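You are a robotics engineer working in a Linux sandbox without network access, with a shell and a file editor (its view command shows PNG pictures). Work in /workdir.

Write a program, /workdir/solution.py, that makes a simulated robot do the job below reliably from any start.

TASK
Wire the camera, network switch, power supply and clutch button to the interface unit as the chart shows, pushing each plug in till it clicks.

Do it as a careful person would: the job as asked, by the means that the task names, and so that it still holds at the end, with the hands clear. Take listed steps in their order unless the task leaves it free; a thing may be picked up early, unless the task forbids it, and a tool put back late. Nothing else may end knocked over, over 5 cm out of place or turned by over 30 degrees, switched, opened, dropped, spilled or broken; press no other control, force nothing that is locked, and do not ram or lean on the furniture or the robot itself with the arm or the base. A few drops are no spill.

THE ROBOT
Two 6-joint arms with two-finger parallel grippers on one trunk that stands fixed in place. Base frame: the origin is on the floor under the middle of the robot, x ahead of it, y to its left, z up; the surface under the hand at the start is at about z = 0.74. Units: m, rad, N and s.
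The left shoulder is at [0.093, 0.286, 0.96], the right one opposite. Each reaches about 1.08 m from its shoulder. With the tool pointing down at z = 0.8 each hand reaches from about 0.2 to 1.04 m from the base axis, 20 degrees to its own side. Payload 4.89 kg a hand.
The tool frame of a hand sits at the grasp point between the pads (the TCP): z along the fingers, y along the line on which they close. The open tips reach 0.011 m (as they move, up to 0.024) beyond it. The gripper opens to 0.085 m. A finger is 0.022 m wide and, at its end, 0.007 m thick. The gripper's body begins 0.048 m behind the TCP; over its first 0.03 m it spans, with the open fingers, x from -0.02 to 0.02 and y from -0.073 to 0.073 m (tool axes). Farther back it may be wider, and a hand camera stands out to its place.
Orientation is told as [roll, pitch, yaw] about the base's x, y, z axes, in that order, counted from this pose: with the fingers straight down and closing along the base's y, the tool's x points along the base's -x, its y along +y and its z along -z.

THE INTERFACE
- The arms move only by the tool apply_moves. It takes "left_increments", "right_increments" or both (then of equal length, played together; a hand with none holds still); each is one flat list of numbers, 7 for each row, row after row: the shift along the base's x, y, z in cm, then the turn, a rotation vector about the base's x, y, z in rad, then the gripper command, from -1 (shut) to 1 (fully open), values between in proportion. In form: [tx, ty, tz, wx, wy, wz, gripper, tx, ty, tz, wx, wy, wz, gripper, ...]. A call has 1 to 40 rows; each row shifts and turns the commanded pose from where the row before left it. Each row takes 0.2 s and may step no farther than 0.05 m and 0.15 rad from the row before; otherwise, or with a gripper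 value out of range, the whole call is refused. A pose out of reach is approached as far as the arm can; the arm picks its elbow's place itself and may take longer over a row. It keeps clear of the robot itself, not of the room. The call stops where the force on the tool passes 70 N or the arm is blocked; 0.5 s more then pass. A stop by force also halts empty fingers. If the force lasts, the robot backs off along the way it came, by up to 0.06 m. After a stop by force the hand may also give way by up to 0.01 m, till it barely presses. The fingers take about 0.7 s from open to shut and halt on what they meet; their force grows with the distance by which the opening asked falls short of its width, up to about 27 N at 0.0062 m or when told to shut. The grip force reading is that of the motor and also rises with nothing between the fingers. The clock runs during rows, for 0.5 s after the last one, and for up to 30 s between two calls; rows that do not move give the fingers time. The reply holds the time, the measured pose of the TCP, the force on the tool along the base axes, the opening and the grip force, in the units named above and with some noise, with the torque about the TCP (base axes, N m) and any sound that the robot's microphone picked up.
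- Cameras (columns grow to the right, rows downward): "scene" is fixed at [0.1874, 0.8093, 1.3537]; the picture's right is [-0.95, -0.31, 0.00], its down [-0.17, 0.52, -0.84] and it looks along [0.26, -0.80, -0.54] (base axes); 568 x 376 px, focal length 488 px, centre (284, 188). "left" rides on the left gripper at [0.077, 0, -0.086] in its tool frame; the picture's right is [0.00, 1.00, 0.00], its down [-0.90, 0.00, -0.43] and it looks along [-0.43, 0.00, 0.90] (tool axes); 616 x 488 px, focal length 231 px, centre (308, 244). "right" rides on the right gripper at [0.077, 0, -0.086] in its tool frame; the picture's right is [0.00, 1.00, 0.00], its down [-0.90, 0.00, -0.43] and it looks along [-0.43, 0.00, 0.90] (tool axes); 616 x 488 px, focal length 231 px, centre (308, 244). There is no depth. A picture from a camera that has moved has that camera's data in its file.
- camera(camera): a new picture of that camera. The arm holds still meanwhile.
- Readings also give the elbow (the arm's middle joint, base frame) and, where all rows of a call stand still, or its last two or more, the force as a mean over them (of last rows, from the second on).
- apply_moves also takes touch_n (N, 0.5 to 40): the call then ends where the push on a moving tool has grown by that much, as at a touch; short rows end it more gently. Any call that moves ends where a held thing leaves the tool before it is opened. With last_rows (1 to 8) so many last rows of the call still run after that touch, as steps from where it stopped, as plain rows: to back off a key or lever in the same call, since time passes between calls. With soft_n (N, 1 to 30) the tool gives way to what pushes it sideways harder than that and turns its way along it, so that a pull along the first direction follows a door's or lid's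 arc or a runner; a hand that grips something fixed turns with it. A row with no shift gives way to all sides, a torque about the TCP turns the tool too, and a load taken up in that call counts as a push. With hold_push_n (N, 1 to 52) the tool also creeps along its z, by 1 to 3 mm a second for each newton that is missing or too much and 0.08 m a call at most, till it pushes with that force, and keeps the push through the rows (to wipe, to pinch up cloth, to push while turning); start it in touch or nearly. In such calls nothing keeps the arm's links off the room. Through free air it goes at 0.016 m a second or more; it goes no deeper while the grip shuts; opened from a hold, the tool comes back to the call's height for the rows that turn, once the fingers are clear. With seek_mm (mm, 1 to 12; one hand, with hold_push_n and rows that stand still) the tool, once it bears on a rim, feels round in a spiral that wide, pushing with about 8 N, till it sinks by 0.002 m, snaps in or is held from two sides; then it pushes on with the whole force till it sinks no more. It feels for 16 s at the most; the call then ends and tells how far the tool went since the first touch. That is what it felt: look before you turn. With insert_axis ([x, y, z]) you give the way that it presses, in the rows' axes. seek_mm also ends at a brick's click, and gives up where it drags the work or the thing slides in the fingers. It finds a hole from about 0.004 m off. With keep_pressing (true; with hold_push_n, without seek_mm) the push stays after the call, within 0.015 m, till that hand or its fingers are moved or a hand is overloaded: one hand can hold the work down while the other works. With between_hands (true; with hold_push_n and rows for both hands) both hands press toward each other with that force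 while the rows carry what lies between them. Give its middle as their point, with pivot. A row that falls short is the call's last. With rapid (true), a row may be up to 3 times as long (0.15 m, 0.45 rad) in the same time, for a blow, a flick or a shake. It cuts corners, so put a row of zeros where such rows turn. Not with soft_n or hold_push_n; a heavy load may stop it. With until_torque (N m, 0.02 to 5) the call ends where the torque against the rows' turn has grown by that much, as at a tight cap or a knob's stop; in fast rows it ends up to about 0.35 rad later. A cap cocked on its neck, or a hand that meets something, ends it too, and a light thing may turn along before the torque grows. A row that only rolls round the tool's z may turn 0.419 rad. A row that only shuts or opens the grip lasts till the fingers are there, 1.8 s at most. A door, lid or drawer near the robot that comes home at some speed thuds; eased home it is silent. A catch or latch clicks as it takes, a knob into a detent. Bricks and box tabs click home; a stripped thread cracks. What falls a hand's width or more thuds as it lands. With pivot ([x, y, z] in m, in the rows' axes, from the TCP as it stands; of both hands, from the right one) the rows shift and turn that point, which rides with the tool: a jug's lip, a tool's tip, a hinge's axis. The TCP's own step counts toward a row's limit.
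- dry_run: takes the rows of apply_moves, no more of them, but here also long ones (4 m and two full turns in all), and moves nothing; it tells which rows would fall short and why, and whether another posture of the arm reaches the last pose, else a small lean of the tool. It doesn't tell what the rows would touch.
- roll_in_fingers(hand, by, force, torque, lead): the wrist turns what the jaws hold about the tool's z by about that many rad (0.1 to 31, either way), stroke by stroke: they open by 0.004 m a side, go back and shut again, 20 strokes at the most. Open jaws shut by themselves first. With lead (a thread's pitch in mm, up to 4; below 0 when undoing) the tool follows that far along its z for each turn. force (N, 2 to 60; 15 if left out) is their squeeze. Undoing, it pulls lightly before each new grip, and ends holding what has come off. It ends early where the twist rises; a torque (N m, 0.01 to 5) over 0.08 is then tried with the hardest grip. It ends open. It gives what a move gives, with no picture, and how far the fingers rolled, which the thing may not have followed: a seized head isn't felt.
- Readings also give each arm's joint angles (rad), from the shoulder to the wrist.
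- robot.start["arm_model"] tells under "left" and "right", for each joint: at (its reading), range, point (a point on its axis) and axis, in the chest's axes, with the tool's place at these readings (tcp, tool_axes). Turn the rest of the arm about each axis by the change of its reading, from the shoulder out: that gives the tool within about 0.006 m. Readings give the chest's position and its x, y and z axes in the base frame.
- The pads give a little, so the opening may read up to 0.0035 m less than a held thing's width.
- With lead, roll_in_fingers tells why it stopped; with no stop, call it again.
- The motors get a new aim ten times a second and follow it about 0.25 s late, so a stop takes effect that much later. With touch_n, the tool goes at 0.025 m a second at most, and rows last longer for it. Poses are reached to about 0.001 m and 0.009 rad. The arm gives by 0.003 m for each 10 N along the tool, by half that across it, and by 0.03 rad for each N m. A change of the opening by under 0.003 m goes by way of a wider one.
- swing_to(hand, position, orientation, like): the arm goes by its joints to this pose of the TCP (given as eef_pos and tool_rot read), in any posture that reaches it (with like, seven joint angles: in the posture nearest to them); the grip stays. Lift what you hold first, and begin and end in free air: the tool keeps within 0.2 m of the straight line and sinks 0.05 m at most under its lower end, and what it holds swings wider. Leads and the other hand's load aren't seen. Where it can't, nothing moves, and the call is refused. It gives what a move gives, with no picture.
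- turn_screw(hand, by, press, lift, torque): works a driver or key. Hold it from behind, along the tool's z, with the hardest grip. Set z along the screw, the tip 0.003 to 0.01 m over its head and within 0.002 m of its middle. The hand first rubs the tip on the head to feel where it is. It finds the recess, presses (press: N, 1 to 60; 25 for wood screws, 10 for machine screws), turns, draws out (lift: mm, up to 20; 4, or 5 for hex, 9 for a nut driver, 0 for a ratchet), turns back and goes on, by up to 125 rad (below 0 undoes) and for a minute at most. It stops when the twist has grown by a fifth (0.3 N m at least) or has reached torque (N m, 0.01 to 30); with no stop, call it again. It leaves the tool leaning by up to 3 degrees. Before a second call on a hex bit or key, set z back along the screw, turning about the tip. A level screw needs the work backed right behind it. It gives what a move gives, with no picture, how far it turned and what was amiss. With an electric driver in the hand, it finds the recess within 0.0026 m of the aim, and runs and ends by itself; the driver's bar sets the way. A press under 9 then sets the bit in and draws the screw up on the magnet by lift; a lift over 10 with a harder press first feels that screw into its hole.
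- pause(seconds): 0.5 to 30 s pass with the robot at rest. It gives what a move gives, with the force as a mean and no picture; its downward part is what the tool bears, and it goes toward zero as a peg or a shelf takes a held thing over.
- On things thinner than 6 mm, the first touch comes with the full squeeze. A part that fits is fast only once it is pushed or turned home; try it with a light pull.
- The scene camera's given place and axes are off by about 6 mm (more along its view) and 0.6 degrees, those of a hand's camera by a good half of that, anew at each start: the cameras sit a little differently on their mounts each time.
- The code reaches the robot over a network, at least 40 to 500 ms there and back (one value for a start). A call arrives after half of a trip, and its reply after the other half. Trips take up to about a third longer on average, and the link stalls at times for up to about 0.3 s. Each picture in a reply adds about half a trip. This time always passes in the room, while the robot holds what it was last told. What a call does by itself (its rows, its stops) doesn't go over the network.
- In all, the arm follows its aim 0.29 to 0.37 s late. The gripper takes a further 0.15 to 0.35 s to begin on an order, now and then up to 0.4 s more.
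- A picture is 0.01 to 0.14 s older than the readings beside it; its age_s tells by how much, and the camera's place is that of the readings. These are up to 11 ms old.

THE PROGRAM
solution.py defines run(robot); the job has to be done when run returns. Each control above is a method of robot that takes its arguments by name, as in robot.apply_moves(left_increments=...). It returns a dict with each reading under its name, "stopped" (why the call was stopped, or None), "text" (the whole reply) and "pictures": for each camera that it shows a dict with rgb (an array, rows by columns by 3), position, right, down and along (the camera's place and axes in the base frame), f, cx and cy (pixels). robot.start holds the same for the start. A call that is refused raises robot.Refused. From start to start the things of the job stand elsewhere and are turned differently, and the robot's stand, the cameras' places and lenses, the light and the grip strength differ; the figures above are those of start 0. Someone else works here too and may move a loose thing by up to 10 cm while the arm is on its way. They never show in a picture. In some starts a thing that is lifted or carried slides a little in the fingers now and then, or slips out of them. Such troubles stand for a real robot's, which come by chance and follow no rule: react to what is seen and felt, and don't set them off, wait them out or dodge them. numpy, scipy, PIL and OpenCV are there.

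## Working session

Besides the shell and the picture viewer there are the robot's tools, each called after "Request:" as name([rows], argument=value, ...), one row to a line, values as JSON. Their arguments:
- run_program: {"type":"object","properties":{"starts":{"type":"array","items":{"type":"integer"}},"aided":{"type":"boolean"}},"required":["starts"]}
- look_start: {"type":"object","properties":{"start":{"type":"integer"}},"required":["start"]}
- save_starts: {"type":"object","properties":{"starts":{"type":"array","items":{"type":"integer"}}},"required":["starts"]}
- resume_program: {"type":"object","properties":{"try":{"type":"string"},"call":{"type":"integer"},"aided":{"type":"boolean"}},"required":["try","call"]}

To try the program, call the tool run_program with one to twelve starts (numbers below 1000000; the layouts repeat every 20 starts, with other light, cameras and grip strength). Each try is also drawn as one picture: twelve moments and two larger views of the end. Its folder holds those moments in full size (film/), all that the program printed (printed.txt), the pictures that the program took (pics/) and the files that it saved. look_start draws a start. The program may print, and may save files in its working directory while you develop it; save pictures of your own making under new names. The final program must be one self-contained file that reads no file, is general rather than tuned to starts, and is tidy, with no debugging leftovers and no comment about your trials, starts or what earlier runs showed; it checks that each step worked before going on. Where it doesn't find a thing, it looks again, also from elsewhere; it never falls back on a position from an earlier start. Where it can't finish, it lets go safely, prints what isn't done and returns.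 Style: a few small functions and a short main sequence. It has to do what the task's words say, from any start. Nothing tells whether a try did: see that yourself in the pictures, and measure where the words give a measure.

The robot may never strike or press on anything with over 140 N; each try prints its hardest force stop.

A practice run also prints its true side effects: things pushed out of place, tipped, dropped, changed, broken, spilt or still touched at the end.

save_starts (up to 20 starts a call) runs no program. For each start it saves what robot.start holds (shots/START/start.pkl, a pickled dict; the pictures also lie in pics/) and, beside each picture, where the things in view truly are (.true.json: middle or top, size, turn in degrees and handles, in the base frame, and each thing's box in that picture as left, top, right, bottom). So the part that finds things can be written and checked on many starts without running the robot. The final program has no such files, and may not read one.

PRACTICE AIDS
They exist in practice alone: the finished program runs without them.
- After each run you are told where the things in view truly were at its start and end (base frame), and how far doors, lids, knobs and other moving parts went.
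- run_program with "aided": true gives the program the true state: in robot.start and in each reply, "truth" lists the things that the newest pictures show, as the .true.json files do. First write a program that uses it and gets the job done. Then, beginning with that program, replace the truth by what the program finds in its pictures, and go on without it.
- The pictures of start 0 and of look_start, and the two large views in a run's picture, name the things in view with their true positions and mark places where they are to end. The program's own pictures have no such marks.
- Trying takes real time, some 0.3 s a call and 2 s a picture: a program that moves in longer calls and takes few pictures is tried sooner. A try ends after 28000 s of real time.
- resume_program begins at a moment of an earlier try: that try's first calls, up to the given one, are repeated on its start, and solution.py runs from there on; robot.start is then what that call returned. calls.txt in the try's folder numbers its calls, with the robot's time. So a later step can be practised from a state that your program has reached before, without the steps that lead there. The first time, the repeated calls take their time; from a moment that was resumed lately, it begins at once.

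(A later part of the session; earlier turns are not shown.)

View /workdir/v/a.png

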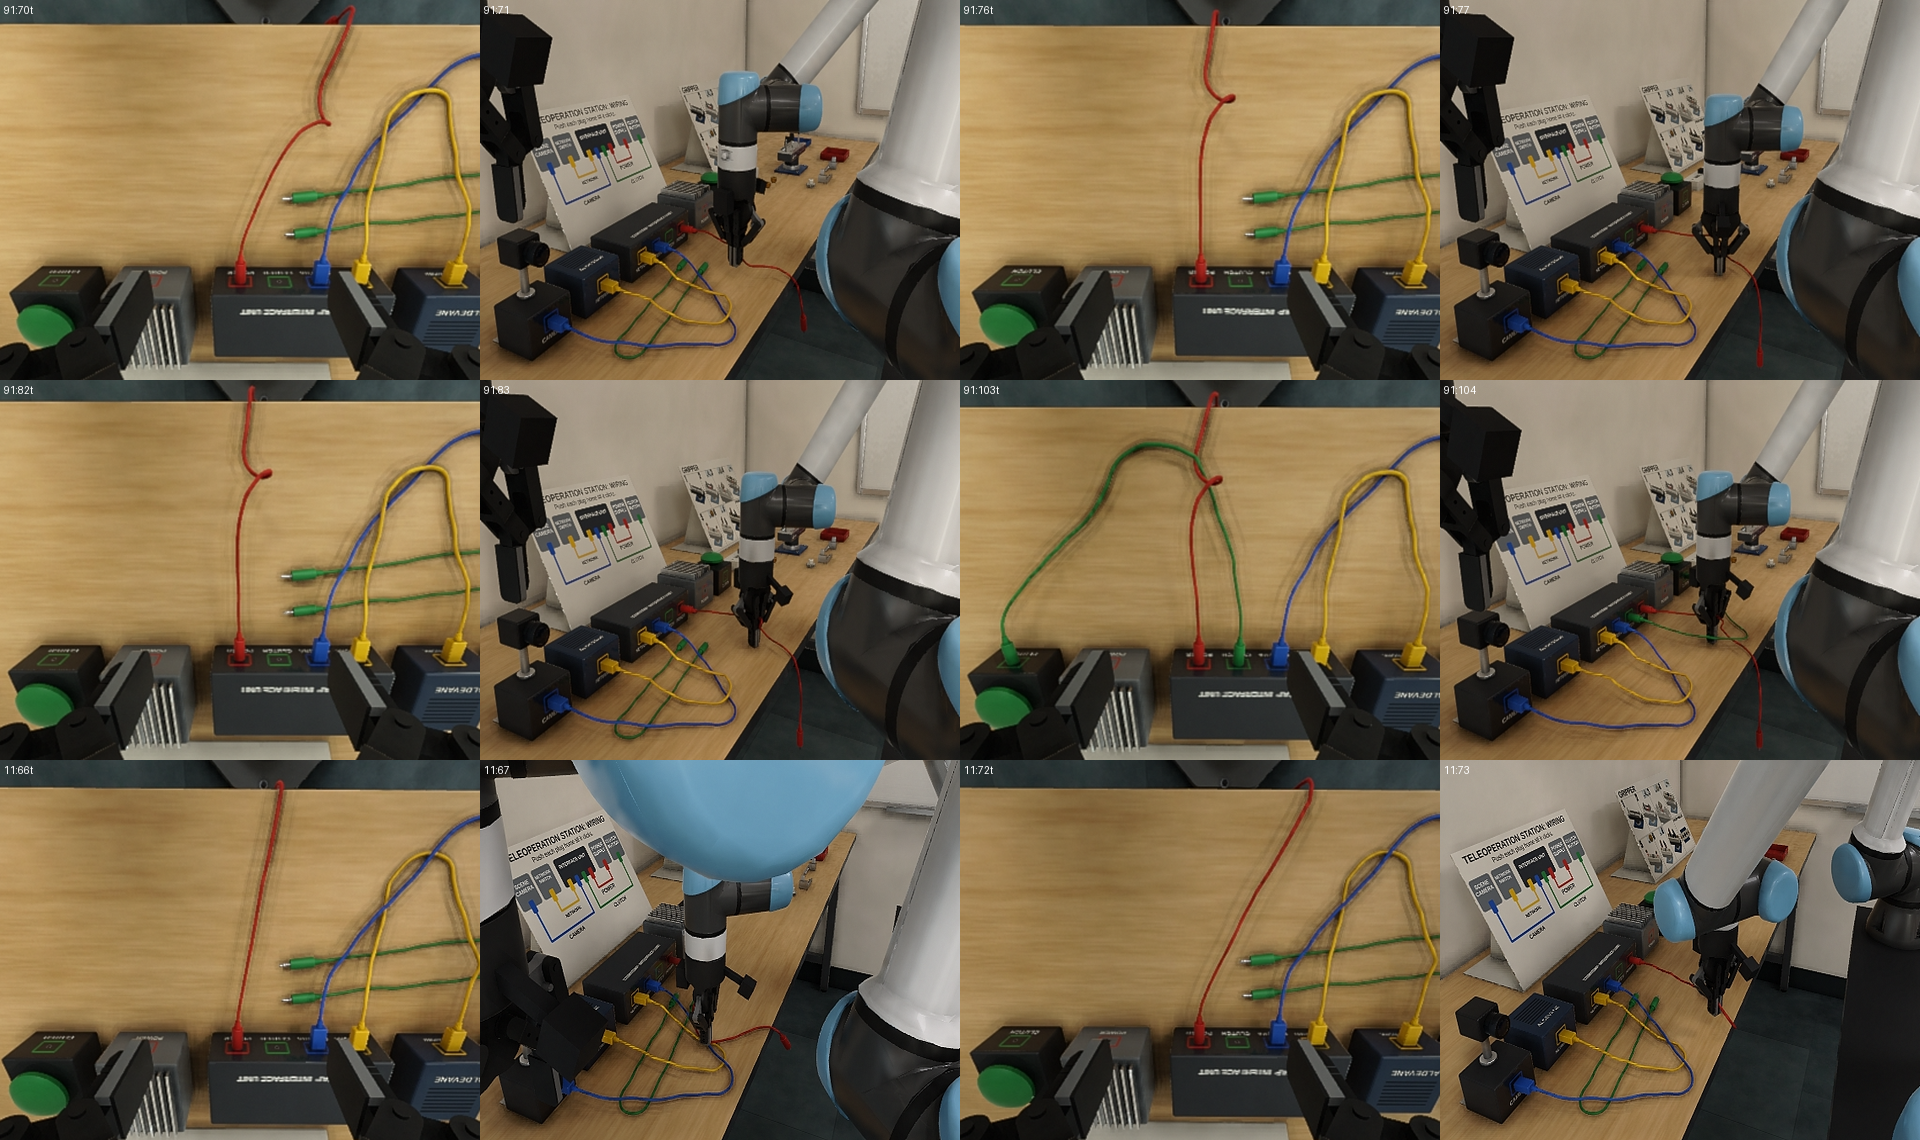

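```bash
cd /workdir && ls && wc -l src/*.py && cat src/e_job.py
```

```text
build.sh
exp
final.sh
pics
runs
shots
solution.py
solution_v026.py
src
src_v012
src_v015
src_v017
src_v018
src_v021
src_v025
src_v026
start0
tools
v
  139 src/a_head.py
  115 src/b_sockets.py
  158 src/c_plugs.py
  143 src/d_hand.py
  533 src/e_job.py
   54 src/z_debug.py
 1142 total


# ---------------------------------------------------------------- the bench

def view_row(hand, middle, sign):
    """Views of the unit from several sides, and of the devices on this hand's side of it."""
    poses = (((-0.09, 0, 0.09), (0, 0.5, 0)),
             ((-0.075, 0, 0.06), (0.6, 0.5, 0)),
             ((-0.075, 0, 0.06), (0, 0.55, 0.5)),
             ((-0.075, 0, 0.06), (-0.6, 0.5, 0)),
             ((-0.075, 0, 0.06), (0, 0.55, -0.5)),
             ((-0.055, sign * 0.052, 0.035), (0, 0.2, 0)),
             ((-0.06, sign * 0.2, 0.045), (0, 0.3, 0)),
             ((-0.06, sign * 0.325, 0.045), (0, 0.3, 0)),
             ((-0.1, sign * 0.25, 0.08), (0, 0.5, 0)))
    hand.move(middle + [-0.1, sign * 0.05, 0.16], (0, 0.5, 0))
    views = [(hand.side, hand.look_from(middle + offset, angles)) for offset, angles in poses]
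    hand.park()
    return views


def locate_sockets(hands):
    """Find all eight sockets and calibrate both hand cameras on them; None if one can't be found."""
    hands["left"].park()
    looks = (hands["right"].look_from(np.array([x, y, 0.94]), (0, 0.5, 0))
             for x, y in ((0.45, -0.05), (0.4, 0.1), (0.5, -0.2), (0.36, -0.1), (0.5, 0.1)))
    sockets = next(filter(None, map(find_unit, looks)), None)
    if sockets is None:
        return None
    middle, views, mounts = np.mean(list(sockets.values()), 0), [], {side: np.zeros(6) for side in hands}
    for shift in ((0, 0, 0), (-0.015, 0.03, 0.01)):
        views += view_row(hands["right"], middle + shift, -1) + view_row(hands["left"], middle + shift, 1)
        beside = [view for _, view in views if abs(view.place[1] - middle[1]) > 0.15]
        for _ in range(4):
            known = adjust(views, sockets, mounts)
            for colour in DEVICE:
                if (colour, "device") not in known:
                    sockets.update(find_device(beside, colour, sockets[colour, "unit"]))
        log(mounts, np.array(list(sockets.values())).T)
        if len(known) == 2 * len(DEVICE):
            for side, hand in hands.items():
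                hand.mount = mounts[side]
            return sockets
    return None


class Bench:
    """The hands, the sockets, which of these hold their plug, and the spots that were tried in vain."""

    def __init__(self, hands, sockets):
        self.hands, self.sockets, self.seated, self.tried, self.overview = hands, sockets, set(), [], None
        self.face_x, self.middle_y = np.mean(list(sockets.values()), 0)[:2]

    def hands_for(self, y):
        """Both hands in turn, first the one that is better placed for work at y; the other waits aside."""
        busy_left = self.hands["right"].parked - self.hands["left"].parked
        for side in ("left", "right") if y + 0.07 * busy_left > 0 else ("right", "left"):
            self.hands[OTHER[side]].park()
            yield self.hands[side]

    def look_from(self, place, angles):
        """A view from the camera of the hand that is better placed, with its fingers open wide."""
        return next(self.hands_for(place[1])).look_from(np.array(place), angles, 0.085)

    def allows(self, grip):
        """Whether the grip is a new one and keeps the hand off the devices and the seated plugs."""
        x, y, z = grip.hand_points().T
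        ahead, height = x - self.face_x, z - TABLE_Z
        post, button = (abs(y - self.sockets[colour, "device"][1]) < 0.045 for colour in ("blue", "green"))
        hits = (ahead > -0.004) & (height < np.select([post, button], [0.19, 0.097], 0.076))
        for key in self.seated:
            hits |= (ahead > -0.048) & (abs(y - self.sockets[key][1]) < 0.014) & (z < SOCKET_Z + 0.012)
        return not hits.any() and all(np.linalg.norm((grip.pad - spot) * [1, 1, 3]) > 0.008 for spot in self.tried)

    def toward(self, colour):
        """The side of the unit, 1 for left or -1 for right, on which this colour's device stands."""
        return np.sign(self.sockets[colour, "device"][1] - self.middle_y)

    def open_spot(self, colour):
        """A place for this lead's plugs on the table, in the gap between the leads that run left and right."""
        return np.array([max(self.face_x - 0.18, 0.325), self.middle_y + 0.075 * self.toward(colour), TABLE_Z])

    def off_table(self, points, clear):
        """How far the points lie outside the safe part of the table, which ends `clear` before the devices."""
        x, y = points[:, 0] - self.face_x, points[:, 1] - self.middle_y
        return np.max([x + clear, -0.23 - x, abs(y) - 0.36, 0 * x], 0)

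    def tethered(self, colour, places, slack):
        """The places, drawn in to where this much cable reaches from the lead's seated plug, if it has one."""
        for tail in [self.sockets[key] - TAIL * X for key in self.seated if key[0] == colour]:
            places = [tail + (place - tail) * min(slack / np.linalg.norm(place - tail), 1) for place in places]
        return places

    def loose_plugs(self, view, colour, centre, radius):
        """The plugs of this colour in the view, but for those that sit in their sockets."""
        plugs = find_plugs(view, colour, self.face_x, centre, radius)
        seated = [view.project(self.sockets[key] - BODY / 2 * X) for key in self.seated if key[0] == colour]
        return [plug for plug in plugs if all(np.linalg.norm(view.project(plug.middle) - s) > 15 for s in seated)]


def search(bench, colour, count):
    """Look over the table for that many loose plugs."""
    plugs = []
    for x, y, z in ((-0.12, 0, 0.22), (-0.1, -0.2, 0.2), (-0.1, 0.2, 0.21), (-0.22, 0, 0.2)):
        view = bench.look_from((bench.face_x + x, bench.middle_y + y, TABLE_Z + z), (0, 0, 0))
        bench.overview = view if not y else bench.overview
        for plug in sorted(bench.loose_plugs(view, colour, view.place, 0.4), key=lambda p: -p.match):
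            if all(np.linalg.norm(plug.middle - known.middle) > 0.015 for known in plugs):
                plugs.append(plug)
                check('survey', plug)
        if len(plugs) >= count:
            break
    return plugs[:count]


def suits_unit(bench, plug, plugs):
    """How well a plug suits the unit's socket: best if its lead bends toward the device, so that no loop forms."""
    bend = trace_cable(plug.view, plug, LENGTH[plug.colour] / 2 + 0.03)[-1][1] - plug.yaw
    aside = sum((other.middle - plug.middle) @ plug.axes[:, 1] for other in plugs)
    log('  bend', plug.middle, bend, aside)
    return bench.toward(plug.colour) * (np.clip(20 * aside, -1, 1) - bend)


def buried(bench, plug):
    """Whether another lead lies over this plug's half of the cable, or one that is wired runs across it."""
    view = plug.view
    cable = [plug.middle] + [point for point, _ in trace_cable(view, plug, LENGTH[plug.colour] / 2)]
    wired = np.max([view.masks[colour] * ((colour, "device") in bench.seated) for colour in DEVICE], 0)
    over = ndimage.maximum_filter(view.others(plug.colour), 3) - view.strands(plug.colour)
    return (view.sample(np.maximum(ndimage.maximum_filter(wired, 7), over), np.array([cable])) > 0.7).any()


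def look_down_on(bench, plug):
    """The plug as it shows from straight above, or None."""
    x, y, _ = plug.middle
    near_post = x > bench.face_x - 0.12 and y > bench.sockets["blue", "device"][1] - 0.13
    view = bench.look_from((x + 0.055, y, TABLE_Z + (0.22 if near_post else 0.14)), (0, -0.2, 0))
    plugs = bench.loose_plugs(view, plug.colour, plug.middle, 0.05)
    return min(plugs, key=lambda p: np.linalg.norm(p.middle - plug.middle), default=None)


def windings(yaw):
    """The wrist can come to a heading that is nearly backward by either way round."""
    return [yaw] if abs(yaw) < 2.2 else [yaw, yaw - np.copysign(2 * np.pi, yaw)]


# ---------------------------------------------------------------- freeing a plug

def open_places(bench, plug, near):
    """Middles and yaws for laying a plug down afresh, with scores: best is open table close to the pose `near`."""
    clutter = Clutter(bench.overview, plug.colour)
    own = cKDTree([plug.tip, plug.front, plug.middle] + [point for point, _ in trace_cable(plug.view, plug, 0.08)])
    things = cKDTree(np.concatenate([clutter.foreign, clutter.things[own.query(clutter.things)[0] > 0.018]]))
    xs, ys = bench.face_x - np.arange(0.1, 0.235, 0.01), bench.middle_y + np.arange(-0.3, 0.3, 0.01)
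    x, y, yaws = (part.ravel() for part in np.meshgrid(xs, ys, np.linspace(-1.6, 1.6, 9)))
    middles = np.stack([x, y, np.full_like(x, plug.middle[2])], 1)
    room = np.min([things.query(middles + along * heading(yaws), distance_upper_bound=0.04)[0]
                   for along in (-0.025, 0, 0.015)], 0)
    steps, fresh = middles - near.middle, cKDTree([plug.middle] + bench.tried).query(middles)[0] > 0.055
    seated = [key for key in bench.seated if key[0] == plug.colour]
    span = np.linalg.norm(middles - bench.sockets[seated[0] if seated else (plug.colour, "unit")], axis=1)
    scores = (np.minimum(room, 0.035) + 0.02 * fresh - 0.07 * np.linalg.norm(steps, axis=1) + 0.04 * steps @ near.ahead
              - 0.004 * abs(wrap(yaws - near.yaw)) - 0.03 * span - 0.3 * np.maximum(0.32 - x, 0)
              - np.maximum(span - 0.6 * LENGTH[plug.colour], 0))
    return middles, yaws, scores


def pinches(bench, clutter, point, yaw, thick=0.008, rolls=()):
    """The free grips on a lead that has this heading at this point, and is no thicker there than `thick`."""
    tilts = [(0, 0), (0.35, 0), (-0.35, 0)] + [(0, roll) for roll in rolls]
    for (lean, roll), facing in product(tilts, sorted((wrap(yaw), wrap(yaw + np.pi)), key=abs)):
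        grip = Grip(point, (facing, lean, roll), thick + 0.01, depth=0.004)
        if point[0] > bench.face_x - 0.295 and bench.allows(grip) and not clutter.hinders(grip, thick, 0):
            yield grip


def holds(bench, plug):
    """Free grips on a plug's cable, then on its nose, with the heading there and the length from the plug's middle."""
    clutter = Clutter(plug.view, plug.colour)
    for k, (point, yaw) in list(enumerate(trace_cable(plug.view, plug, 0.17)))[::2]:
        for grip in pinches(bench, clutter, point, yaw, rolls=() if k else (0.3, -0.3, 0.5, -0.5)):
            yield grip, yaw, TAIL - BODY / 2 + 0.006 * k
    for grip in pinches(bench, clutter, plug.middle + 0.012 * plug.ahead, plug.yaw, WIDTH[plug.colour]):
        yield grip, plug.yaw, -0.012


def shifts(bench, plug):
    """Ways to lift the plug and set it down in the open: each a grip and two paths for the hand."""
    middles, yaws, scores = open_places(bench, plug, plug)
    for grip, yaw, loose in holds(bench, plug):
        ends = (middles - loose * heading(yaws)) * [1, 1, 0] + grip.pad[2] * Z
        best = (scores - bench.off_table(ends, 0.06)).argmax()
        end = Grip(ends[best], grip.angles + [wrap(yaws[best] - yaw), 0, 0], grip.width, depth=0)
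        way, rise = heading(yaws[best]) * loose, (loose + 0.06) * Z
        touching = end.place + 0.15 * way + (0.5 * loose + 0.01) * Z
        path = [grip.place + rise, end.place + way + rise, touching, end.place]
        path = bench.tethered(plug.colour, path, LENGTH[plug.colour] - loose - 0.11)
        if bench.allows(end):
            grip.note = loose, middles[best], yaws[best]
            yield grip, list(zip(path, [grip.angles] + 3 * [end.angles])), []


def laying(top, way, length):
    """Places for a hand from which this length of lead hangs, to set it down and trail it off along `way`."""
    spot = np.array([*top[:2], TABLE_Z])
    return [spot + length * (np.sin(angle) * way + np.cos(angle) * Z) for angle in (0, 1.05, 1.4)]


def lifts(bench, plug):
    """Ways to lift a lead near its middle till it hangs free, and to lay it down with its plugs in the open."""
    half = LENGTH[plug.colour] / 2 - TAIL - PIN[plug.colour]
    spot = plug.middle - plug.ahead * half / 2
    for _ in range(2):
        view = bench.look_from((np.clip(spot[0], 0.33, bench.face_x - 0.12), spot[1], TABLE_Z + 0.22), (0, 0, 0))
        cable = trace_cable(view, plug, half + 0.13)
        spot = cable[min(int(half / 0.006), len(cable) - 1)][0] + 0.05 * plug.ahead
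    log('-- traced', len(cable), half / 0.006, spot)
    clutter, away = Clutter(view, plug.colour), -bench.toward(plug.colour) * Y
    spots = [(abs(0.006 * k - half), clutter.room(point), point, yaw) for k, (point, yaw) in enumerate(cable)][::2]
    spots = [spot for spot in spots if spot[0] < 0.13 and spot[1] > (0.022 if bench.seated else 0.014)]
    for off, _, point, yaw in sorted(spots, key=lambda spot: spot[0] - 3 * min(spot[1], 0.045)):
        for grip in pinches(bench, clutter, point, yaw):
            hang = half + off + 0.075
            top = np.array([np.clip(point[0], 0.32, bench.face_x - 0.13), point[1], TABLE_Z + hang + 0.08])
            over = bench.open_spot(plug.colour) - 2 * off * away + (hang + 0.08) * Z
            grip.note = off
            yield grip, [(top, grip.angles)], [(place, (0, 0, 0)) for place in [over] + laying(over, away, hang)]


def reels(bench, key):
    """Ways to fetch a loose plug to open table by lifting the cable that runs to it from this socket."""
    colour, socket = key[0], bench.sockets[key]
    view = bench.look_from((bench.face_x - 0.13, socket[1], TABLE_Z + 0.24), (0, 0, 0))
    cable = trace_cable(view, fit_plug(view, Plug(colour, socket), SEATED), LENGTH[colour] - 0.16)
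    clutter, away = Clutter(view, colour), -bench.toward(colour) * Y
    spot = np.array([bench.open_spot(colour)[0], socket[1], TABLE_Z])
    log('-- traced from socket', len(cable), cable[-1])
    for k in range(len(cable) - 1, 25, -2):
        (point, yaw), slack = cable[k], 0.006 * k - 0.025
        loose = LENGTH[colour] - slack - 0.08
        height = min(loose + 0.05, 0.9 * slack + 0.04)
        top = spot + np.sqrt(max(loose ** 2 - height ** 2, 0)) * heading(yaw) + height * Z
        top[0] = min(top[0], bench.face_x)
        path = bench.tethered(colour, [top] + laying(spot, away, loose)[1:], slack)
        for grip in pinches(bench, clutter, point, yaw):
            grip.note = k
            yield grip, [(place, grip.angles) for place in path], []


def move_lead(bench, ways):
    """Pinch the cable and take it along the first of the ways that a hand can go; tells whether that worked."""
    ways = list(islice(ways, 40))
    for hand in bench.hands_for(np.mean([ways[0][0].pad[1], ways[0][1][-1][0][1]])) if ways else ():
        for grip, pulling, lowering in ways:
            if hand.reaches(grip.above, grip.pose, *pulling, *lowering):
                log('-- drag', hand.side, grip.pad, grip.angles, len(pulling), len(lowering), getattr(grip, 'note', ''))
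                hand.move(*grip.above, grip.width)
                moved = grip.take(hand) and hand.opening > 0.0005 and pull(hand, grip, pulling, lowering)
                log('-- moved', moved)
                snap()
                bench.tried += [grip.pad, hand.place]
                hand.let_go(grip.width)
                return moved
    log('-- no way', len(ways))
    return False


def pull(hand, grip, pulling, lowering):
    """Take the pinched cable along both paths; where it snags on the first, bring it back to the table."""
    hand.move(hand.place + 0.018 * Z, step=0.01)
    hand.follow(pulling, step=0.005, touch_n=4)
    moved = np.linalg.norm(hand.place - pulling[-1][0]) < 0.02 and (not lowering or hand.follow(lowering, step=0.015))
    if not moved and hand.place[2] > TABLE_Z + 0.1:
        hand.move(grip.place + 0.04 * Z, grip.angles, step=0.015)
    return moved


# ---------------------------------------------------------------- plugging in

def body_grip(plug, lean, yaw=0.0, roll=0.0, gap=0.011):
    """The grip on a plug's body; of the wrist's windings it takes the one nearest to `yaw`."""
    pad, angles = plug.front - plug.ahead * PAD_BACK, (yaw + wrap(plug.yaw - yaw), lean, roll)
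    return Grip(pad, angles, WIDTH[plug.colour] + gap, depth=min(pad[2] - TABLE_Z - 0.0005, 0.01))


def least_lean(key):
    """The hand must lean at least this much at a socket to keep off what stands over it."""
    return 0.25 if key == ("blue", "device") else -0.15


def free_grips(bench, plug, key):
    """The grips on a plug's body that are free and fit for this socket; the hand rolls no more than it has to."""
    clutter, width = Clutter(plug.view, plug.colour), WIDTH[plug.colour]
    options = list(product((0.011, 0.006), windings(plug.yaw), (0.1, 0.32, 0.45)))
    for roll in (0, 0.12, -0.12, 0.2, -0.2):
        grips = [body_grip(plug, lean, yaw, roll, gap) for gap, yaw, lean in options if lean > least_lean(key)]
        grips = [grip for grip in grips if bench.allows(grip) and not clutter.hinders(grip, width, PAD_BACK + 0.002)]
        if grips:
            return grips
    return []


def choose_grip(bench, plug, key):
    """A hand and a free grip with which it reaches both the plug and the socket, or None."""
    grips, socket = free_grips(bench, plug, key), Plug(plug.colour, bench.sockets[key])
    log('   grips', len(grips))
    for hand in bench.hands_for((plug.middle[1] + socket.front[1]) / 2) if grips else ():
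        for grip in grips:
            seat = body_grip(socket, grip.angles[1])
            if hand.reaches(grip.above, grip.pose, grip.above, seat.above, seat.pose):
                return hand, grip
    return None


def holds_squarely(hand, plug):
    return abs(hand.opening - WIDTH[plug.colour]) < 0.0018


def holds_tipped(hand, plug):
    """Whether the shut fingers hold a flat plug by its edges: anywhere from its height to its diagonal."""
    width = WIDTH[plug.colour]
    return width > THICK and not hand.width and THICK - 0.001 < hand.opening < np.hypot(width, THICK) + 0.0004


def regrip(bench, hand, plug, grip):
    """Roll the hand round a flat plug that its cable has tipped onto a corner, till the fingers meet its sides."""
    for roll in (0.5, -0.5, 0.75, -0.75):
        rolled = body_grip(plug, grip.angles[1], grip.angles[0], roll)
        if not holds_squarely(hand, plug) and bench.allows(rolled) and hand.reaches(rolled.pose, rolled.above):
            hand.move(width=rolled.width, rest=1)
            rolled.take(hand)
            log('-- regrip', roll, hand.opening)


def pick(bench, hand, plug, grip):
    """Shut the fingers on the plug; gives it as it sits in the tool's frame, or None if it isn't held squarely."""
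    hand.move(*grip.above, grip.width)
    seen = fit_plug(hand.look_from(grip.place + 0.05 * Z, grip.angles), plug, LYING)
    check('close', seen)
    bench.tried.append(grip.pad)
    if seen.match < 0.4 or np.linalg.norm(seen.middle - plug.middle) > 0.007:
        return None
    seen, (yaw, lean, roll) = seen if seen.match > 0.6 else plug, grip.angles
    grip = body_grip(seen, lean, yaw, roll, grip.width - WIDTH[plug.colour])
    if grip.take(hand) and THICK < WIDTH[plug.colour] < hand.opening - 0.0018:
        log('-- corner', hand.opening)
        seen = seen.shifted(np.array([-0.002, 0, 0.0035, 0, 0, 0]))
        regrip(bench, hand, seen, grip)
    if not holds_squarely(hand, plug):
        return None
    axes = hand.axes @ tool_axes(0, lean, 0).T
    held = Plug(plug.colour, seen.front - axes[:, 1] * ((seen.front - hand.place) @ axes[:, 1]), axes)
    return held.carried(hand.pose, (np.zeros(3), np.eye(3)))


def carry(hand, goal, angles, height):
    """Lift the plug, and take it at this height over the table to above the goal."""
    start, end = (np.array([*place[:2], TABLE_Z + height]) for place in (hand.place, goal))
    risen = 0.75 * start + 0.25 * end, 0.75 * hand.angles + 0.25 * np.array(angles)
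    return hand.move(hand.place + 0.03 * Z, step=0.01) and hand.follow([risen, (end, angles)], step=0.025)


def as_held(hand, held):
    """The plug's tip in the tool's frame and the droop of its nose, as the camera shows them; None if it slid far."""
    expected = held.carried((np.zeros(3), np.eye(3)), hand.pose)
    view = hand.look()
    seen = fit_plug(view, expected, HELD)
    check('carried', expected)
    check('fit', seen)
    droop = np.arcsin(expected.ahead[2]) - np.arcsin(seen.ahead[2])
    log('slip', (seen.tip - expected.tip), droop)
    if seen.match < 0.7 or np.linalg.norm(seen.tip - expected.tip) > 0.012 or abs(droop) > 0.4:
        return None
    if abs(droop) > (0.07 if WIDTH[held.colour] == THICK else 0.15):
        return (seen.tip - hand.place) @ hand.axes, 1.3 * droop
    sight = unit(expected.middle - view.place)
    slip = np.cross(sight, np.cross(seen.middle - expected.middle, sight))
    return held.tip + slip @ hand.axes * (np.linalg.norm(slip) > 0.002), 0


def push_home(hand, key, socket, touch):
    """Push on from `touch`, where the tip meets the socket; feel for the hole, and tilt a plug that jams in it."""
    hand.clicked = False
    hand.move(touch + 0.006 * X, step=0.002, touch_n=6)
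    if hand.place[0] - touch[0] > 0.003 and not hand.clicked:
        hand.move(touch + (PIN[key[0]] + 0.009) * X, step=0.002, touch_n=17)
    if not hand.clicked:
        hand.move(rest=3, hold_push_n=18, seek_mm=5, insert_axis=[1, 0, 0])
    log('depth', hand.place - touch, 'snap' * hand.clicked)
    for tilt in (0.1, 0.1, 0.1, -0.4):
        if hand.clicked or hand.place[0] - touch[0] < 0.003:
            break
        tilt = max(tilt, least_lean(key) - hand.angles[1])
        hand.move(socket + turn(-tilt * Y) @ (hand.place - socket), hand.angles + [0, tilt, 0], step=0.005)
        hand.move(hand.place + 0.012 * X, step=0.002, touch_n=15)
        log('depth tilted', tilt, hand.place - touch, 'snap' * hand.clicked)
    return hand.clicked


def insert(hand, held, key, socket):
    """Come down before the socket, check how the plug sits and push it in level; tells whether it clicked."""
    if not hand.move(socket - hand.axes @ held.tip - 0.03 * X - 0.008 * Z, step=0.02) or hand.opening < THICK - 0.003:
        return False
    sitting = as_held(hand, held)
    if sitting is None:
        return False
    angles = 0, np.clip(hand.angles[1] + sitting[1], least_lean(key), 0.65), 0
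    touch = socket - tool_axes(*angles) @ sitting[0]
    return hand.settle(touch - 0.005 * X, angles, 0.0008) and push_home(hand, key, socket, touch)


def lay_down(bench, hand, plug, grip, key):
    """Lay the plug on open table before its socket, where its cable lies slack, or else where it was taken from."""
    hand.move(hand.place - 0.025 * X * (hand.place[2] < TRAVEL_Z), step=0.01)
    hand.rise()
    if hand.opening > 0.002:
        middles, yaws, scores = open_places(bench, plug, Plug(plug.colour, bench.sockets[key] - 0.1 * X))
        places = [Plug(plug.colour, middles[k] + heading(yaws[k]) * BODY / 2, turn(yaws[k] * Z))
                  for k in np.argsort(-scores)[:150:30]]
        ways = [body_grip(lying, grip.angles[1]) for lying in places]
        grip = next((way for way in ways if bench.allows(way) and hand.reaches(way.above, way.pose)), grip)
        log('-- lay down', grip.pad, grip.angles)
        hand.move(*grip.above, step=0.025)
        hand.move(grip.place + 0.03 * Z, step=0.025)
        hand.move(grip.place + 0.001 * Z, step=0.004, touch_n=4)
    hand.let_go(grip.width)


def plug_in(bench, hand, grip, plug, key):
    """Take the plug to its socket and push it in; one that stood on its edge or won't go in is laid down there."""
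    socket, angles = bench.sockets[key], (0, grip.angles[1], 0)
    height = 0.2 if any(colour == plug.colour for colour, _ in bench.seated) else 0.1
    held = pick(bench, hand, plug, grip)
    log('-- tipped' * bool(holds_tipped(hand, plug) and not held), hand.opening)
    if not held and not holds_tipped(hand, plug):
        hand.let_go(grip.width)
    elif carry(hand, socket - 0.065 * X, angles, height) and held and insert(hand, held, key, socket):
        bench.seated.add(key)
        bench.tried.clear()
        hand.let_go(grip.width)
    else:
        lay_down(bench, hand, plug, grip, key)


def work_on(bench, plug, key, tangled):
    """Plug this end in, or else draw it clear, a tangled lead as a whole; tells whether either could be tried."""
    plug = look_down_on(bench, plug)
    if plug is None:
        return False
    check('above', plug)
    choice = choose_grip(bench, plug, key)
    log('=====', key, 'BLOCKED' if choice is None else (choice[0].side, choice[1].angles))
    if choice is None:
        return move_lead(bench, chain(lifts(bench, plug) if tangled else (), shifts(bench, plug)))
    plug_in(bench, *choice, plug, key)
    return True


def wire(bench, colour):
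    """Plug in both ends of a lead, after lifting it out from under the wired ones; gives up where nothing avails."""
    lifted, idle = False, 0
    for attempt in range(ATTEMPTS):
        keys = [(colour, end) for end in ("unit", "device") if (colour, end) not in bench.seated]
        if not keys or idle == 3:
            return
        state(bench)
        found = search(bench, colour, len(keys))
        plugs = sorted(found, key=lambda plug: -suits_unit(bench, plug, found))
        log('===== found', colour, len(plugs), 'of', len(keys))
        if len(keys) == 2 and not lifted and any(buried(bench, plug) for plug in plugs):
            lifted = any(move_lead(bench, lifts(bench, plug)) for plug in plugs)
            if lifted:
                continue
        tangled = len(keys) == 2 and attempt % 3 == 2
        if not any(work_on(bench, plug, key, tangled) for plug, key in zip(plugs, keys)):
            seated = [key for key in bench.seated if key[0] == colour]
            ways = [reels(bench, key) for key in seated] or [lifts(bench, plug) for plug in plugs]
            idle += not any(move_lead(bench, way) for way in ways)


def press_in(bench, plug, key):
    """Push a plug that has crept out of its socket home again."""
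    hand, grip = next(bench.hands_for(plug.middle[1])), body_grip(plug, 0.32)
    log('-- reseat', key)
    hand.move(*grip.above, grip.width)
    if grip.take(hand):
        push_home(hand, key, bench.sockets[key], hand.place + bench.sockets[key] - plug.tip)
    hand.let_go(grip.width)


def inspect(bench):
    """Look at the seated plugs, at doubtful ones from elsewhere too; strikes off lost ones and gives loose ones."""
    doubtful = {key: Plug(key[0], bench.sockets[key]) for key in bench.seated}
    for y, reach in ((-0.25, 0.125), (0, 0.125), (0.25, 0.125), (0.14, 0.2), (-0.14, 0.2)):
        keys = [key for key in doubtful if abs(bench.sockets[key][1] - bench.middle_y - y) < reach]
        if keys:
            view = bench.look_from((bench.face_x + 0.03, bench.middle_y + y, TABLE_Z + 0.235), (0, -0.2, 0))
        for key in keys:
            doubtful[key] = seen = fit_plug(view, Plug(key[0], bench.sockets[key]), SEATED)
            log('inspect', key, round(seen.match, 2), (seen.front - bench.sockets[key]) * 1000)
            if seen.match > 0.6 and seen.front[0] > bench.sockets[key][0] - 0.004:
                del doubtful[key]
    loose = {key: plug for key, plug in doubtful.items() if plug.match > 0.6}
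    bench.seated -= doubtful.keys() - loose.keys()
    return loose


def wire_all(bench):
    """Wire every lead, the inner one of each side first; gives the sockets that are left without a firm plug."""
    loose = {}
    for _ in range(ROUNDS):
        for key, plug in loose.items():
            press_in(bench, plug, key)
        for colour in DEVICE:
            wire(bench, colour)
        loose = inspect(bench)
        unwired = [key for key in bench.sockets if key not in bench.seated or key in loose]
        if not unwired:
            break
    return unwired


def run(robot):
    hands = {side: Hand(robot, side) for side in OTHER}
    sockets = locate_sockets(hands)
    unwired = wire_all(Bench(hands, sockets)) if sockets else []
    for hand in hands.values():
        hand.park()
    if not sockets:
        print("Not done: the sockets could not be found, so nothing is wired.")
    for colour, end in unwired:
        where = "interface unit" if end == "unit" else DEVICE[colour]
        print(f"Not done: the {colour} lead is not plugged into the {where}.")
```

```bash
cd /workdir && cat src/a_head.py src/d_hand.py
```

```text
"""Wire the camera, network switch, power supply and clutch button to the interface unit.

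Each device is joined to the unit's socket of its own colour by the lead of that colour. The sockets are found, and
the hand cameras calibrated, from several views. Then each plug is found on the table, drawn clear of other leads if
need be, gripped, and pushed in till it clicks. A last look makes sure that all eight still sit.
"""
from functools import cached_property
from itertools import chain, islice, product

import cv2
import numpy as np
from scipy import ndimage
from scipy.optimize import least_squares
from scipy.spatial import cKDTree
from scipy.spatial.transform import Rotation

X, Y, Z = np.eye(3)
TOOL_DOWN = np.diag([-1.0, 1.0, -1.0])
TABLE_Z = 0.74
SOCKET_Z = TABLE_Z + 0.04
FRAME_HALF = (0.014, 0.0115)      # a socket's coloured frame, to the middle of its line
UNIT_PITCH = 0.052                # between the sockets of the interface unit
UNIT_ORDER = ("red", "green", "blue", "yellow")     # its sockets, toward +y
DEVICE = {"yellow": "network switch", "blue": "camera", "red": "power supply", "green": "clutch button"}
BODY, RELIEF, THICK = 0.030, 0.010, 0.014           # a plug: lengths of body and strain relief, height
TAIL = 0.045                      # the cable bends from this far behind the front of a plug's body
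WIDTH = {"blue": 0.018, "yellow": 0.018, "red": 0.014, "green": 0.014}     # 0.014 wide is round
PIN = {"blue": 0.009, "yellow": 0.013, "red": 0.010, "green": 0.014}       # length of the metal end
LENGTH = {"blue": 0.64, "yellow": 0.515, "red": 0.515, "green": 0.64}      # of the whole lead
WOOD = np.array([190.0, 145.0, 85.0])               # pictures are balanced to give the table this colour
FINGER_TIP, FINGER_HALF, FINGER_THICK = 0.0235, 0.0115, 0.007     # reach beyond the TCP, half width, thickness
PAD_BACK = 0.018                  # the pads' middle goes this far behind the front of a plug's body
TRAVEL_Z = TABLE_Z + 0.16         # the fingers pass over leads and plugs at this height of the TCP
OTHER = {"left": "right", "right": "left"}
ATTEMPTS, ROUNDS = 10, 4          # goes at one lead in a round, and rounds over all leads

# How far a plug may be from where it is expected: along and about its axes (ahead, left, up).
LYING = np.array([0.005, 0.005, 0.0002, 0.02, 0.01, 0.3])
HELD = np.array([0.002, 0.0005, 0.002, 0.01, 0.15, 0.02])
SEATED = np.array([0.004, 0.001, 0.0003, 0.01, 0.01, 0.03])


def unit(v):
    return v / np.linalg.norm(v)


def wrap(angle):
    return (angle + np.pi) % (2 * np.pi) - np.pi


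def heading(yaw):
    return np.stack([np.cos(yaw), np.sin(yaw), np.zeros_like(yaw)], -1)


def turn(rotvec):
    return Rotation.from_rotvec(rotvec).as_matrix()


def tool_axes(yaw=0.0, lean=0.0, roll=0.0):
    """The fingers point down, lean ahead by `lean`, and the hand faces the heading `yaw`."""
    return turn(yaw * Z) @ turn(roll * X) @ turn(-lean * Y) @ TOOL_DOWN


class View:
    """A picture with its camera; `mount` corrects the camera's place and turn, in its own axes."""

    def __init__(self, picture, mount):
        self.picture = picture
        self.rgb = np.asarray(picture["rgb"], np.float32)
        self.f, self.centre = picture["f"], np.array([picture["cx"], picture["cy"]]) - 0.5
        self.remount(mount)

    def remount(self, mount):
        axes = np.stack([self.picture[k] for k in ("right", "down", "along")], 1)
        self.place = np.asarray(self.picture["position"]) + axes @ mount[:3]
        self.axes = axes @ turn(mount[3:])
        return self

    def project(self, points):
        q = (points - self.place) @ self.axes
        return self.centre + self.f * q[..., :2] / np.maximum(q[..., 2:], 1e-4)

    def sample(self, image, points):
        """The image's values at a two-dimensional array of points in space."""
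        uv = self.project(points).astype(np.float32)
        return cv2.remap(image, uv[..., 0], uv[..., 1], cv2.INTER_LINEAR)

    @cached_property
    def balanced(self):
        r, g, b = self.rgb.reshape(-1, 3).T
        wood = self.rgb.reshape(-1, 3)[(r > 60) & (r > 1.1 * g) & (g > 1.2 * b) & (g > 0.65 * r) & (b > 0.3 * r)]
        return self.rgb * (WOOD / np.median(wood, 0) if len(wood) > 500 else np.ones(3)).astype(np.float32)

    @cached_property
    def masks(self):
        """For each lead, and for bare metal: how surely each pixel shows it, from 0 to 1."""
        r, g, b = np.moveaxis(cv2.GaussianBlur(self.balanced, (0, 0), 0.6), -1, 0)
        scores = {
            "blue": ((b - np.maximum(r, g)) / (b + 20) - 0.04) / 0.16,
            "green": np.minimum(((g - r) / (g + 20) + 0.12) / 0.16, ((g - b) / (g + 20) - 0.12) / 0.12),
            "red": ((r - np.maximum(g, b)) / (r + 20) - 0.38) / 0.14,
            "yellow": np.minimum(np.maximum((g - b) / (g + 20) - 0.51, (g - b) / (g + 50) - 0.38) / 0.14,
                                 (g / (r + 1) - 0.57) / 0.1),
            "metal": np.minimum((np.minimum(g, b) / (np.maximum(r, b) + 1) - 0.6) / 0.15, (g - 50) / 30)}
        return {name: np.clip(score, 0, 1) for name, score in scores.items()}

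    def others(self, colour):
        """The mask of all leads but this one."""
        return np.max([self.masks[c] for c in DEVICE if c != colour], 0)

    def tint(self, colour):
        """How far each pixel's colour lies from the table's toward this lead's."""
        weights = {"blue": (0, -0.59, 1), "green": (-0.76, 1, 0), "red": (0.76, -1, 0), "yellow": (0, 0.59, -1)}
        return self.balanced @ np.float32(weights[colour])

    def strands(self, colour):
        """The lead's mask, made up where its cable is too thin to show its full colour."""
        ridge = cv2.morphologyEx(np.maximum(self.tint(colour), 0), cv2.MORPH_TOPHAT, np.ones((7, 7)))
        return np.maximum(self.masks[colour], np.clip(ridge / 20 - 1.2, 0, 1))

    def not_table(self):
        """The mask of all that a finger must not land on."""
        return np.max([self.masks["metal"], self.balanced.max(-1) < 35, *map(self.strands, DEVICE)], 0)

    def coverage(self, colour):
        """The share of each pixel that the lead covers, judged against what lies on both sides of its edge."""
        level = self.tint(colour)
        mask = self.masks[colour] > 0.5
        inner, outer = ndimage.binary_erosion(mask), ~ndimage.binary_dilation(mask, iterations=2)
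        (high, near), (low, _) = ((cv2.blur(level * part, (9, 9)) / (share + 1e-6), share > 0.01)
                                  for part in (inner, outer) for share in [cv2.blur(np.float32(part), (9, 9))])
        edge = np.clip((level - low) / np.maximum(high - low, 10), 0, 1)
        return np.where(inner | outer | ~near, mask, edge)


def grid(origin, row_axis, rows, column_axis, columns):
    """A two-dimensional array of points on a plane in space."""
    return origin + rows[:, None, None] * row_axis + columns[None, :, None] * column_axis



# ---------------------------------------------------------------- hands

class Hand:
    """One arm. Its poses are asked for as a place and the angles (yaw, lean, roll) of `tool_axes`."""

    def __init__(self, robot, side):
        self.robot, self.side = robot, side
        self.mount, self.angles, self.clicked, self.parked = np.zeros(6), np.zeros(3), False, False
        self.read(robot.start)
        self.width = self.opening
        self.take_pose_as_aim()

    def read(self, reply):
        self.place = np.array(reply[self.side + "_eef_pos"])
        self.axes = Rotation.from_euler("xyz", reply[self.side + "_tool_rot"]).as_matrix() @ TOOL_DOWN
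        self.pose = self.place, self.axes
        self.opening = reply[self.side + "_opening"]
        self.clicked |= "snap" in str(reply.get("heard"))

    def take_pose_as_aim(self):
        yaw, roll, pitch = Rotation.from_matrix(self.axes @ TOOL_DOWN).as_euler("ZXY")
        self.aim, self.angles = self.pose, np.array([self.angles[0] + wrap(yaw - self.angles[0]), -pitch, roll])

    def rows(self, path, step, step_turn):
        """The rows that take the commanded pose through the path's places and angles."""
        (place, axes), angles, rows = self.aim, self.angles, []
        for goal, goal_angles in path:
            start, swing = place, np.subtract(goal_angles, angles)
            count = int(max(np.linalg.norm(goal - start) / step, abs(swing).sum() / step_turn)) + 1
            for share in np.arange(1, count + 1) / count:
                next_place, next_axes = start + share * (goal - start), tool_axes(*(angles + share * swing))
                rows.append([*(next_place - place) * 100, *Rotation.from_matrix(next_axes @ axes.T).as_rotvec()])
                place, axes = next_place, next_axes
            angles = angles + swing
        return rows

    def arguments(self, rows):
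        grip = min(self.width / 0.0425 - 1, 1)
        return {self.side + "_increments": [float(value) for row in rows for value in (*row, grip)]}

    def reaches(self, *path):
        """Whether the arm can go through these poses; nothing moves."""
        try:
            return "fall short" not in self.robot.dry_run(**self.arguments(self.rows(path, 0.3, 0.7)))["text"]
        except self.robot.Refused:
            return False

    def play(self, rows, options):
        """Send the rows; tells whether the commanded pose is now where they end."""
        try:
            reply = self.robot.apply_moves(**self.arguments(rows), **options)
        except self.robot.Refused:
            return False
        self.read(reply)
        return not (reply["stopped"] or "out of reach" in reply["text"] or "hold_push_n" in options)

    def follow(self, path, step=0.04, rest=0, **options):
        """Go through the poses and rest for some rows; tells whether the hand got to the end unstopped."""
        rows, self.parked = self.rows(path, step, min(0.11, 5 * step)) + [[0] * 6] * rest, False
        for first in range(0, len(rows), 40):
            if not self.play(rows[first:first + 40], options):
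                self.take_pose_as_aim()
                return False
        self.angles = np.array(path[-1][1], float)
        self.aim = path[-1][0], tool_axes(*self.angles)
        return True

    def move(self, place=None, angles=None, width=None, **options):
        self.width = self.width if width is None else width
        return self.follow([(self.aim[0] if place is None else place, self.angles if angles is None else angles)],
                           **options)

    def settle(self, place, angles, tolerance):
        """Go to the pose, then take out what the joints' friction leaves of the error."""
        for tries_left in range(6, -1, -1):
            if not self.move(place, angles, step=0.015):
                return False
            error = place - self.place
            twist = Rotation.from_matrix(tool_axes(*angles) @ self.axes.T).as_rotvec()
            twist *= np.linalg.norm(twist) > 0.012
            if not tries_left or (np.linalg.norm(error) < tolerance and not twist.any()):
                return np.linalg.norm(error) < 0.004
            self.aim = place - 0.75 * error, turn(-twist) @ self.aim[1]

    def look(self):
        return View(self.robot.camera(camera=self.side)["pictures"][self.side], self.mount)

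    def look_from(self, place, angles, width=None):
        self.move(place, angles, width, rest=2)
        return self.look()

    def let_go(self, width):
        """Open a little and draw the fingers back along themselves."""
        self.move(width=width, rest=1)
        self.move(self.place - 0.05 * self.axes[:, 2], step=0.015)
        self.rise()

    def rise(self):
        if self.place[2] < TRAVEL_Z - 0.01:
            self.move(np.array([self.place[0] - 0.01, self.place[1], TRAVEL_Z]))

    def park(self):
        """Wait high up at this hand's side, clear of the work and of the other arm."""
        if not self.parked:
            self.rise()
            self.move(np.array([0.42, 0.6 if self.side == "left" else -0.6, 1.05]), (0, 0, 0))
            self.parked = True


class Grip:
    """A way to take hold at `pad`, a point on a plug's axis; the fingertips go `depth` below that point."""

    def __init__(self, pad, angles, width, depth=0.0065):
        self.pad, self.angles, self.width = pad, np.array(angles, float), width
        axes = tool_axes(*angles)
        lowest = abs(axes[2]) @ [FINGER_HALF, width / 2 + FINGER_THICK, FINGER_TIP]
        self.place = pad + axes[:, 2] * (lowest - depth) / axes[2, 2]
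        self.pose = self.place, self.angles
        self.above = np.array([*self.place[:2], TRAVEL_Z]), self.angles

    def hand_points(self):
        """Points on the fingers, their linkage, the gripper's body and its camera."""
        back, half = np.arange(0, 0.2, 0.006), self.width / 2
        half_x = np.interp(back, [0.037, 0.055, 0.085, 0.09], [FINGER_HALF, 0.02, 0.02, 0.045])
        half_y = np.interp(back, [0.035, 0.047, 0.088], [half + FINGER_THICK, half + 0.032, 0.066])
        points = [np.stack([a * half_x, b * half_y, FINGER_TIP - back], 1)
                  for a in (-1, 0, 1) for b in np.linspace(-1, 1, 7)]
        points.append([(x, y, -0.072) for x in (0.06, 0.1) for y in (-0.025, 0, 0.025)])
        return self.place + np.concatenate(points) @ tool_axes(*self.angles).T

    def take(self, hand):
        """Lower the open fingers, slowly at the end, and shut them; fails if they land on something."""
        up = -tool_axes(self.angles[0], 0, self.angles[2])[:, 2]
        if not hand.settle(self.place + 0.022 * up, self.angles, 0.0012):
            return False
        hand.follow([(self.place + height * up, self.angles) for height in np.arange(4, -1, -1) / 1000],
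                    step=0.004, touch_n=4)
        if hand.place[2] - self.place[2] > 0.0045:
            return False
        hand.move(width=0, rest=1)
        return True
```

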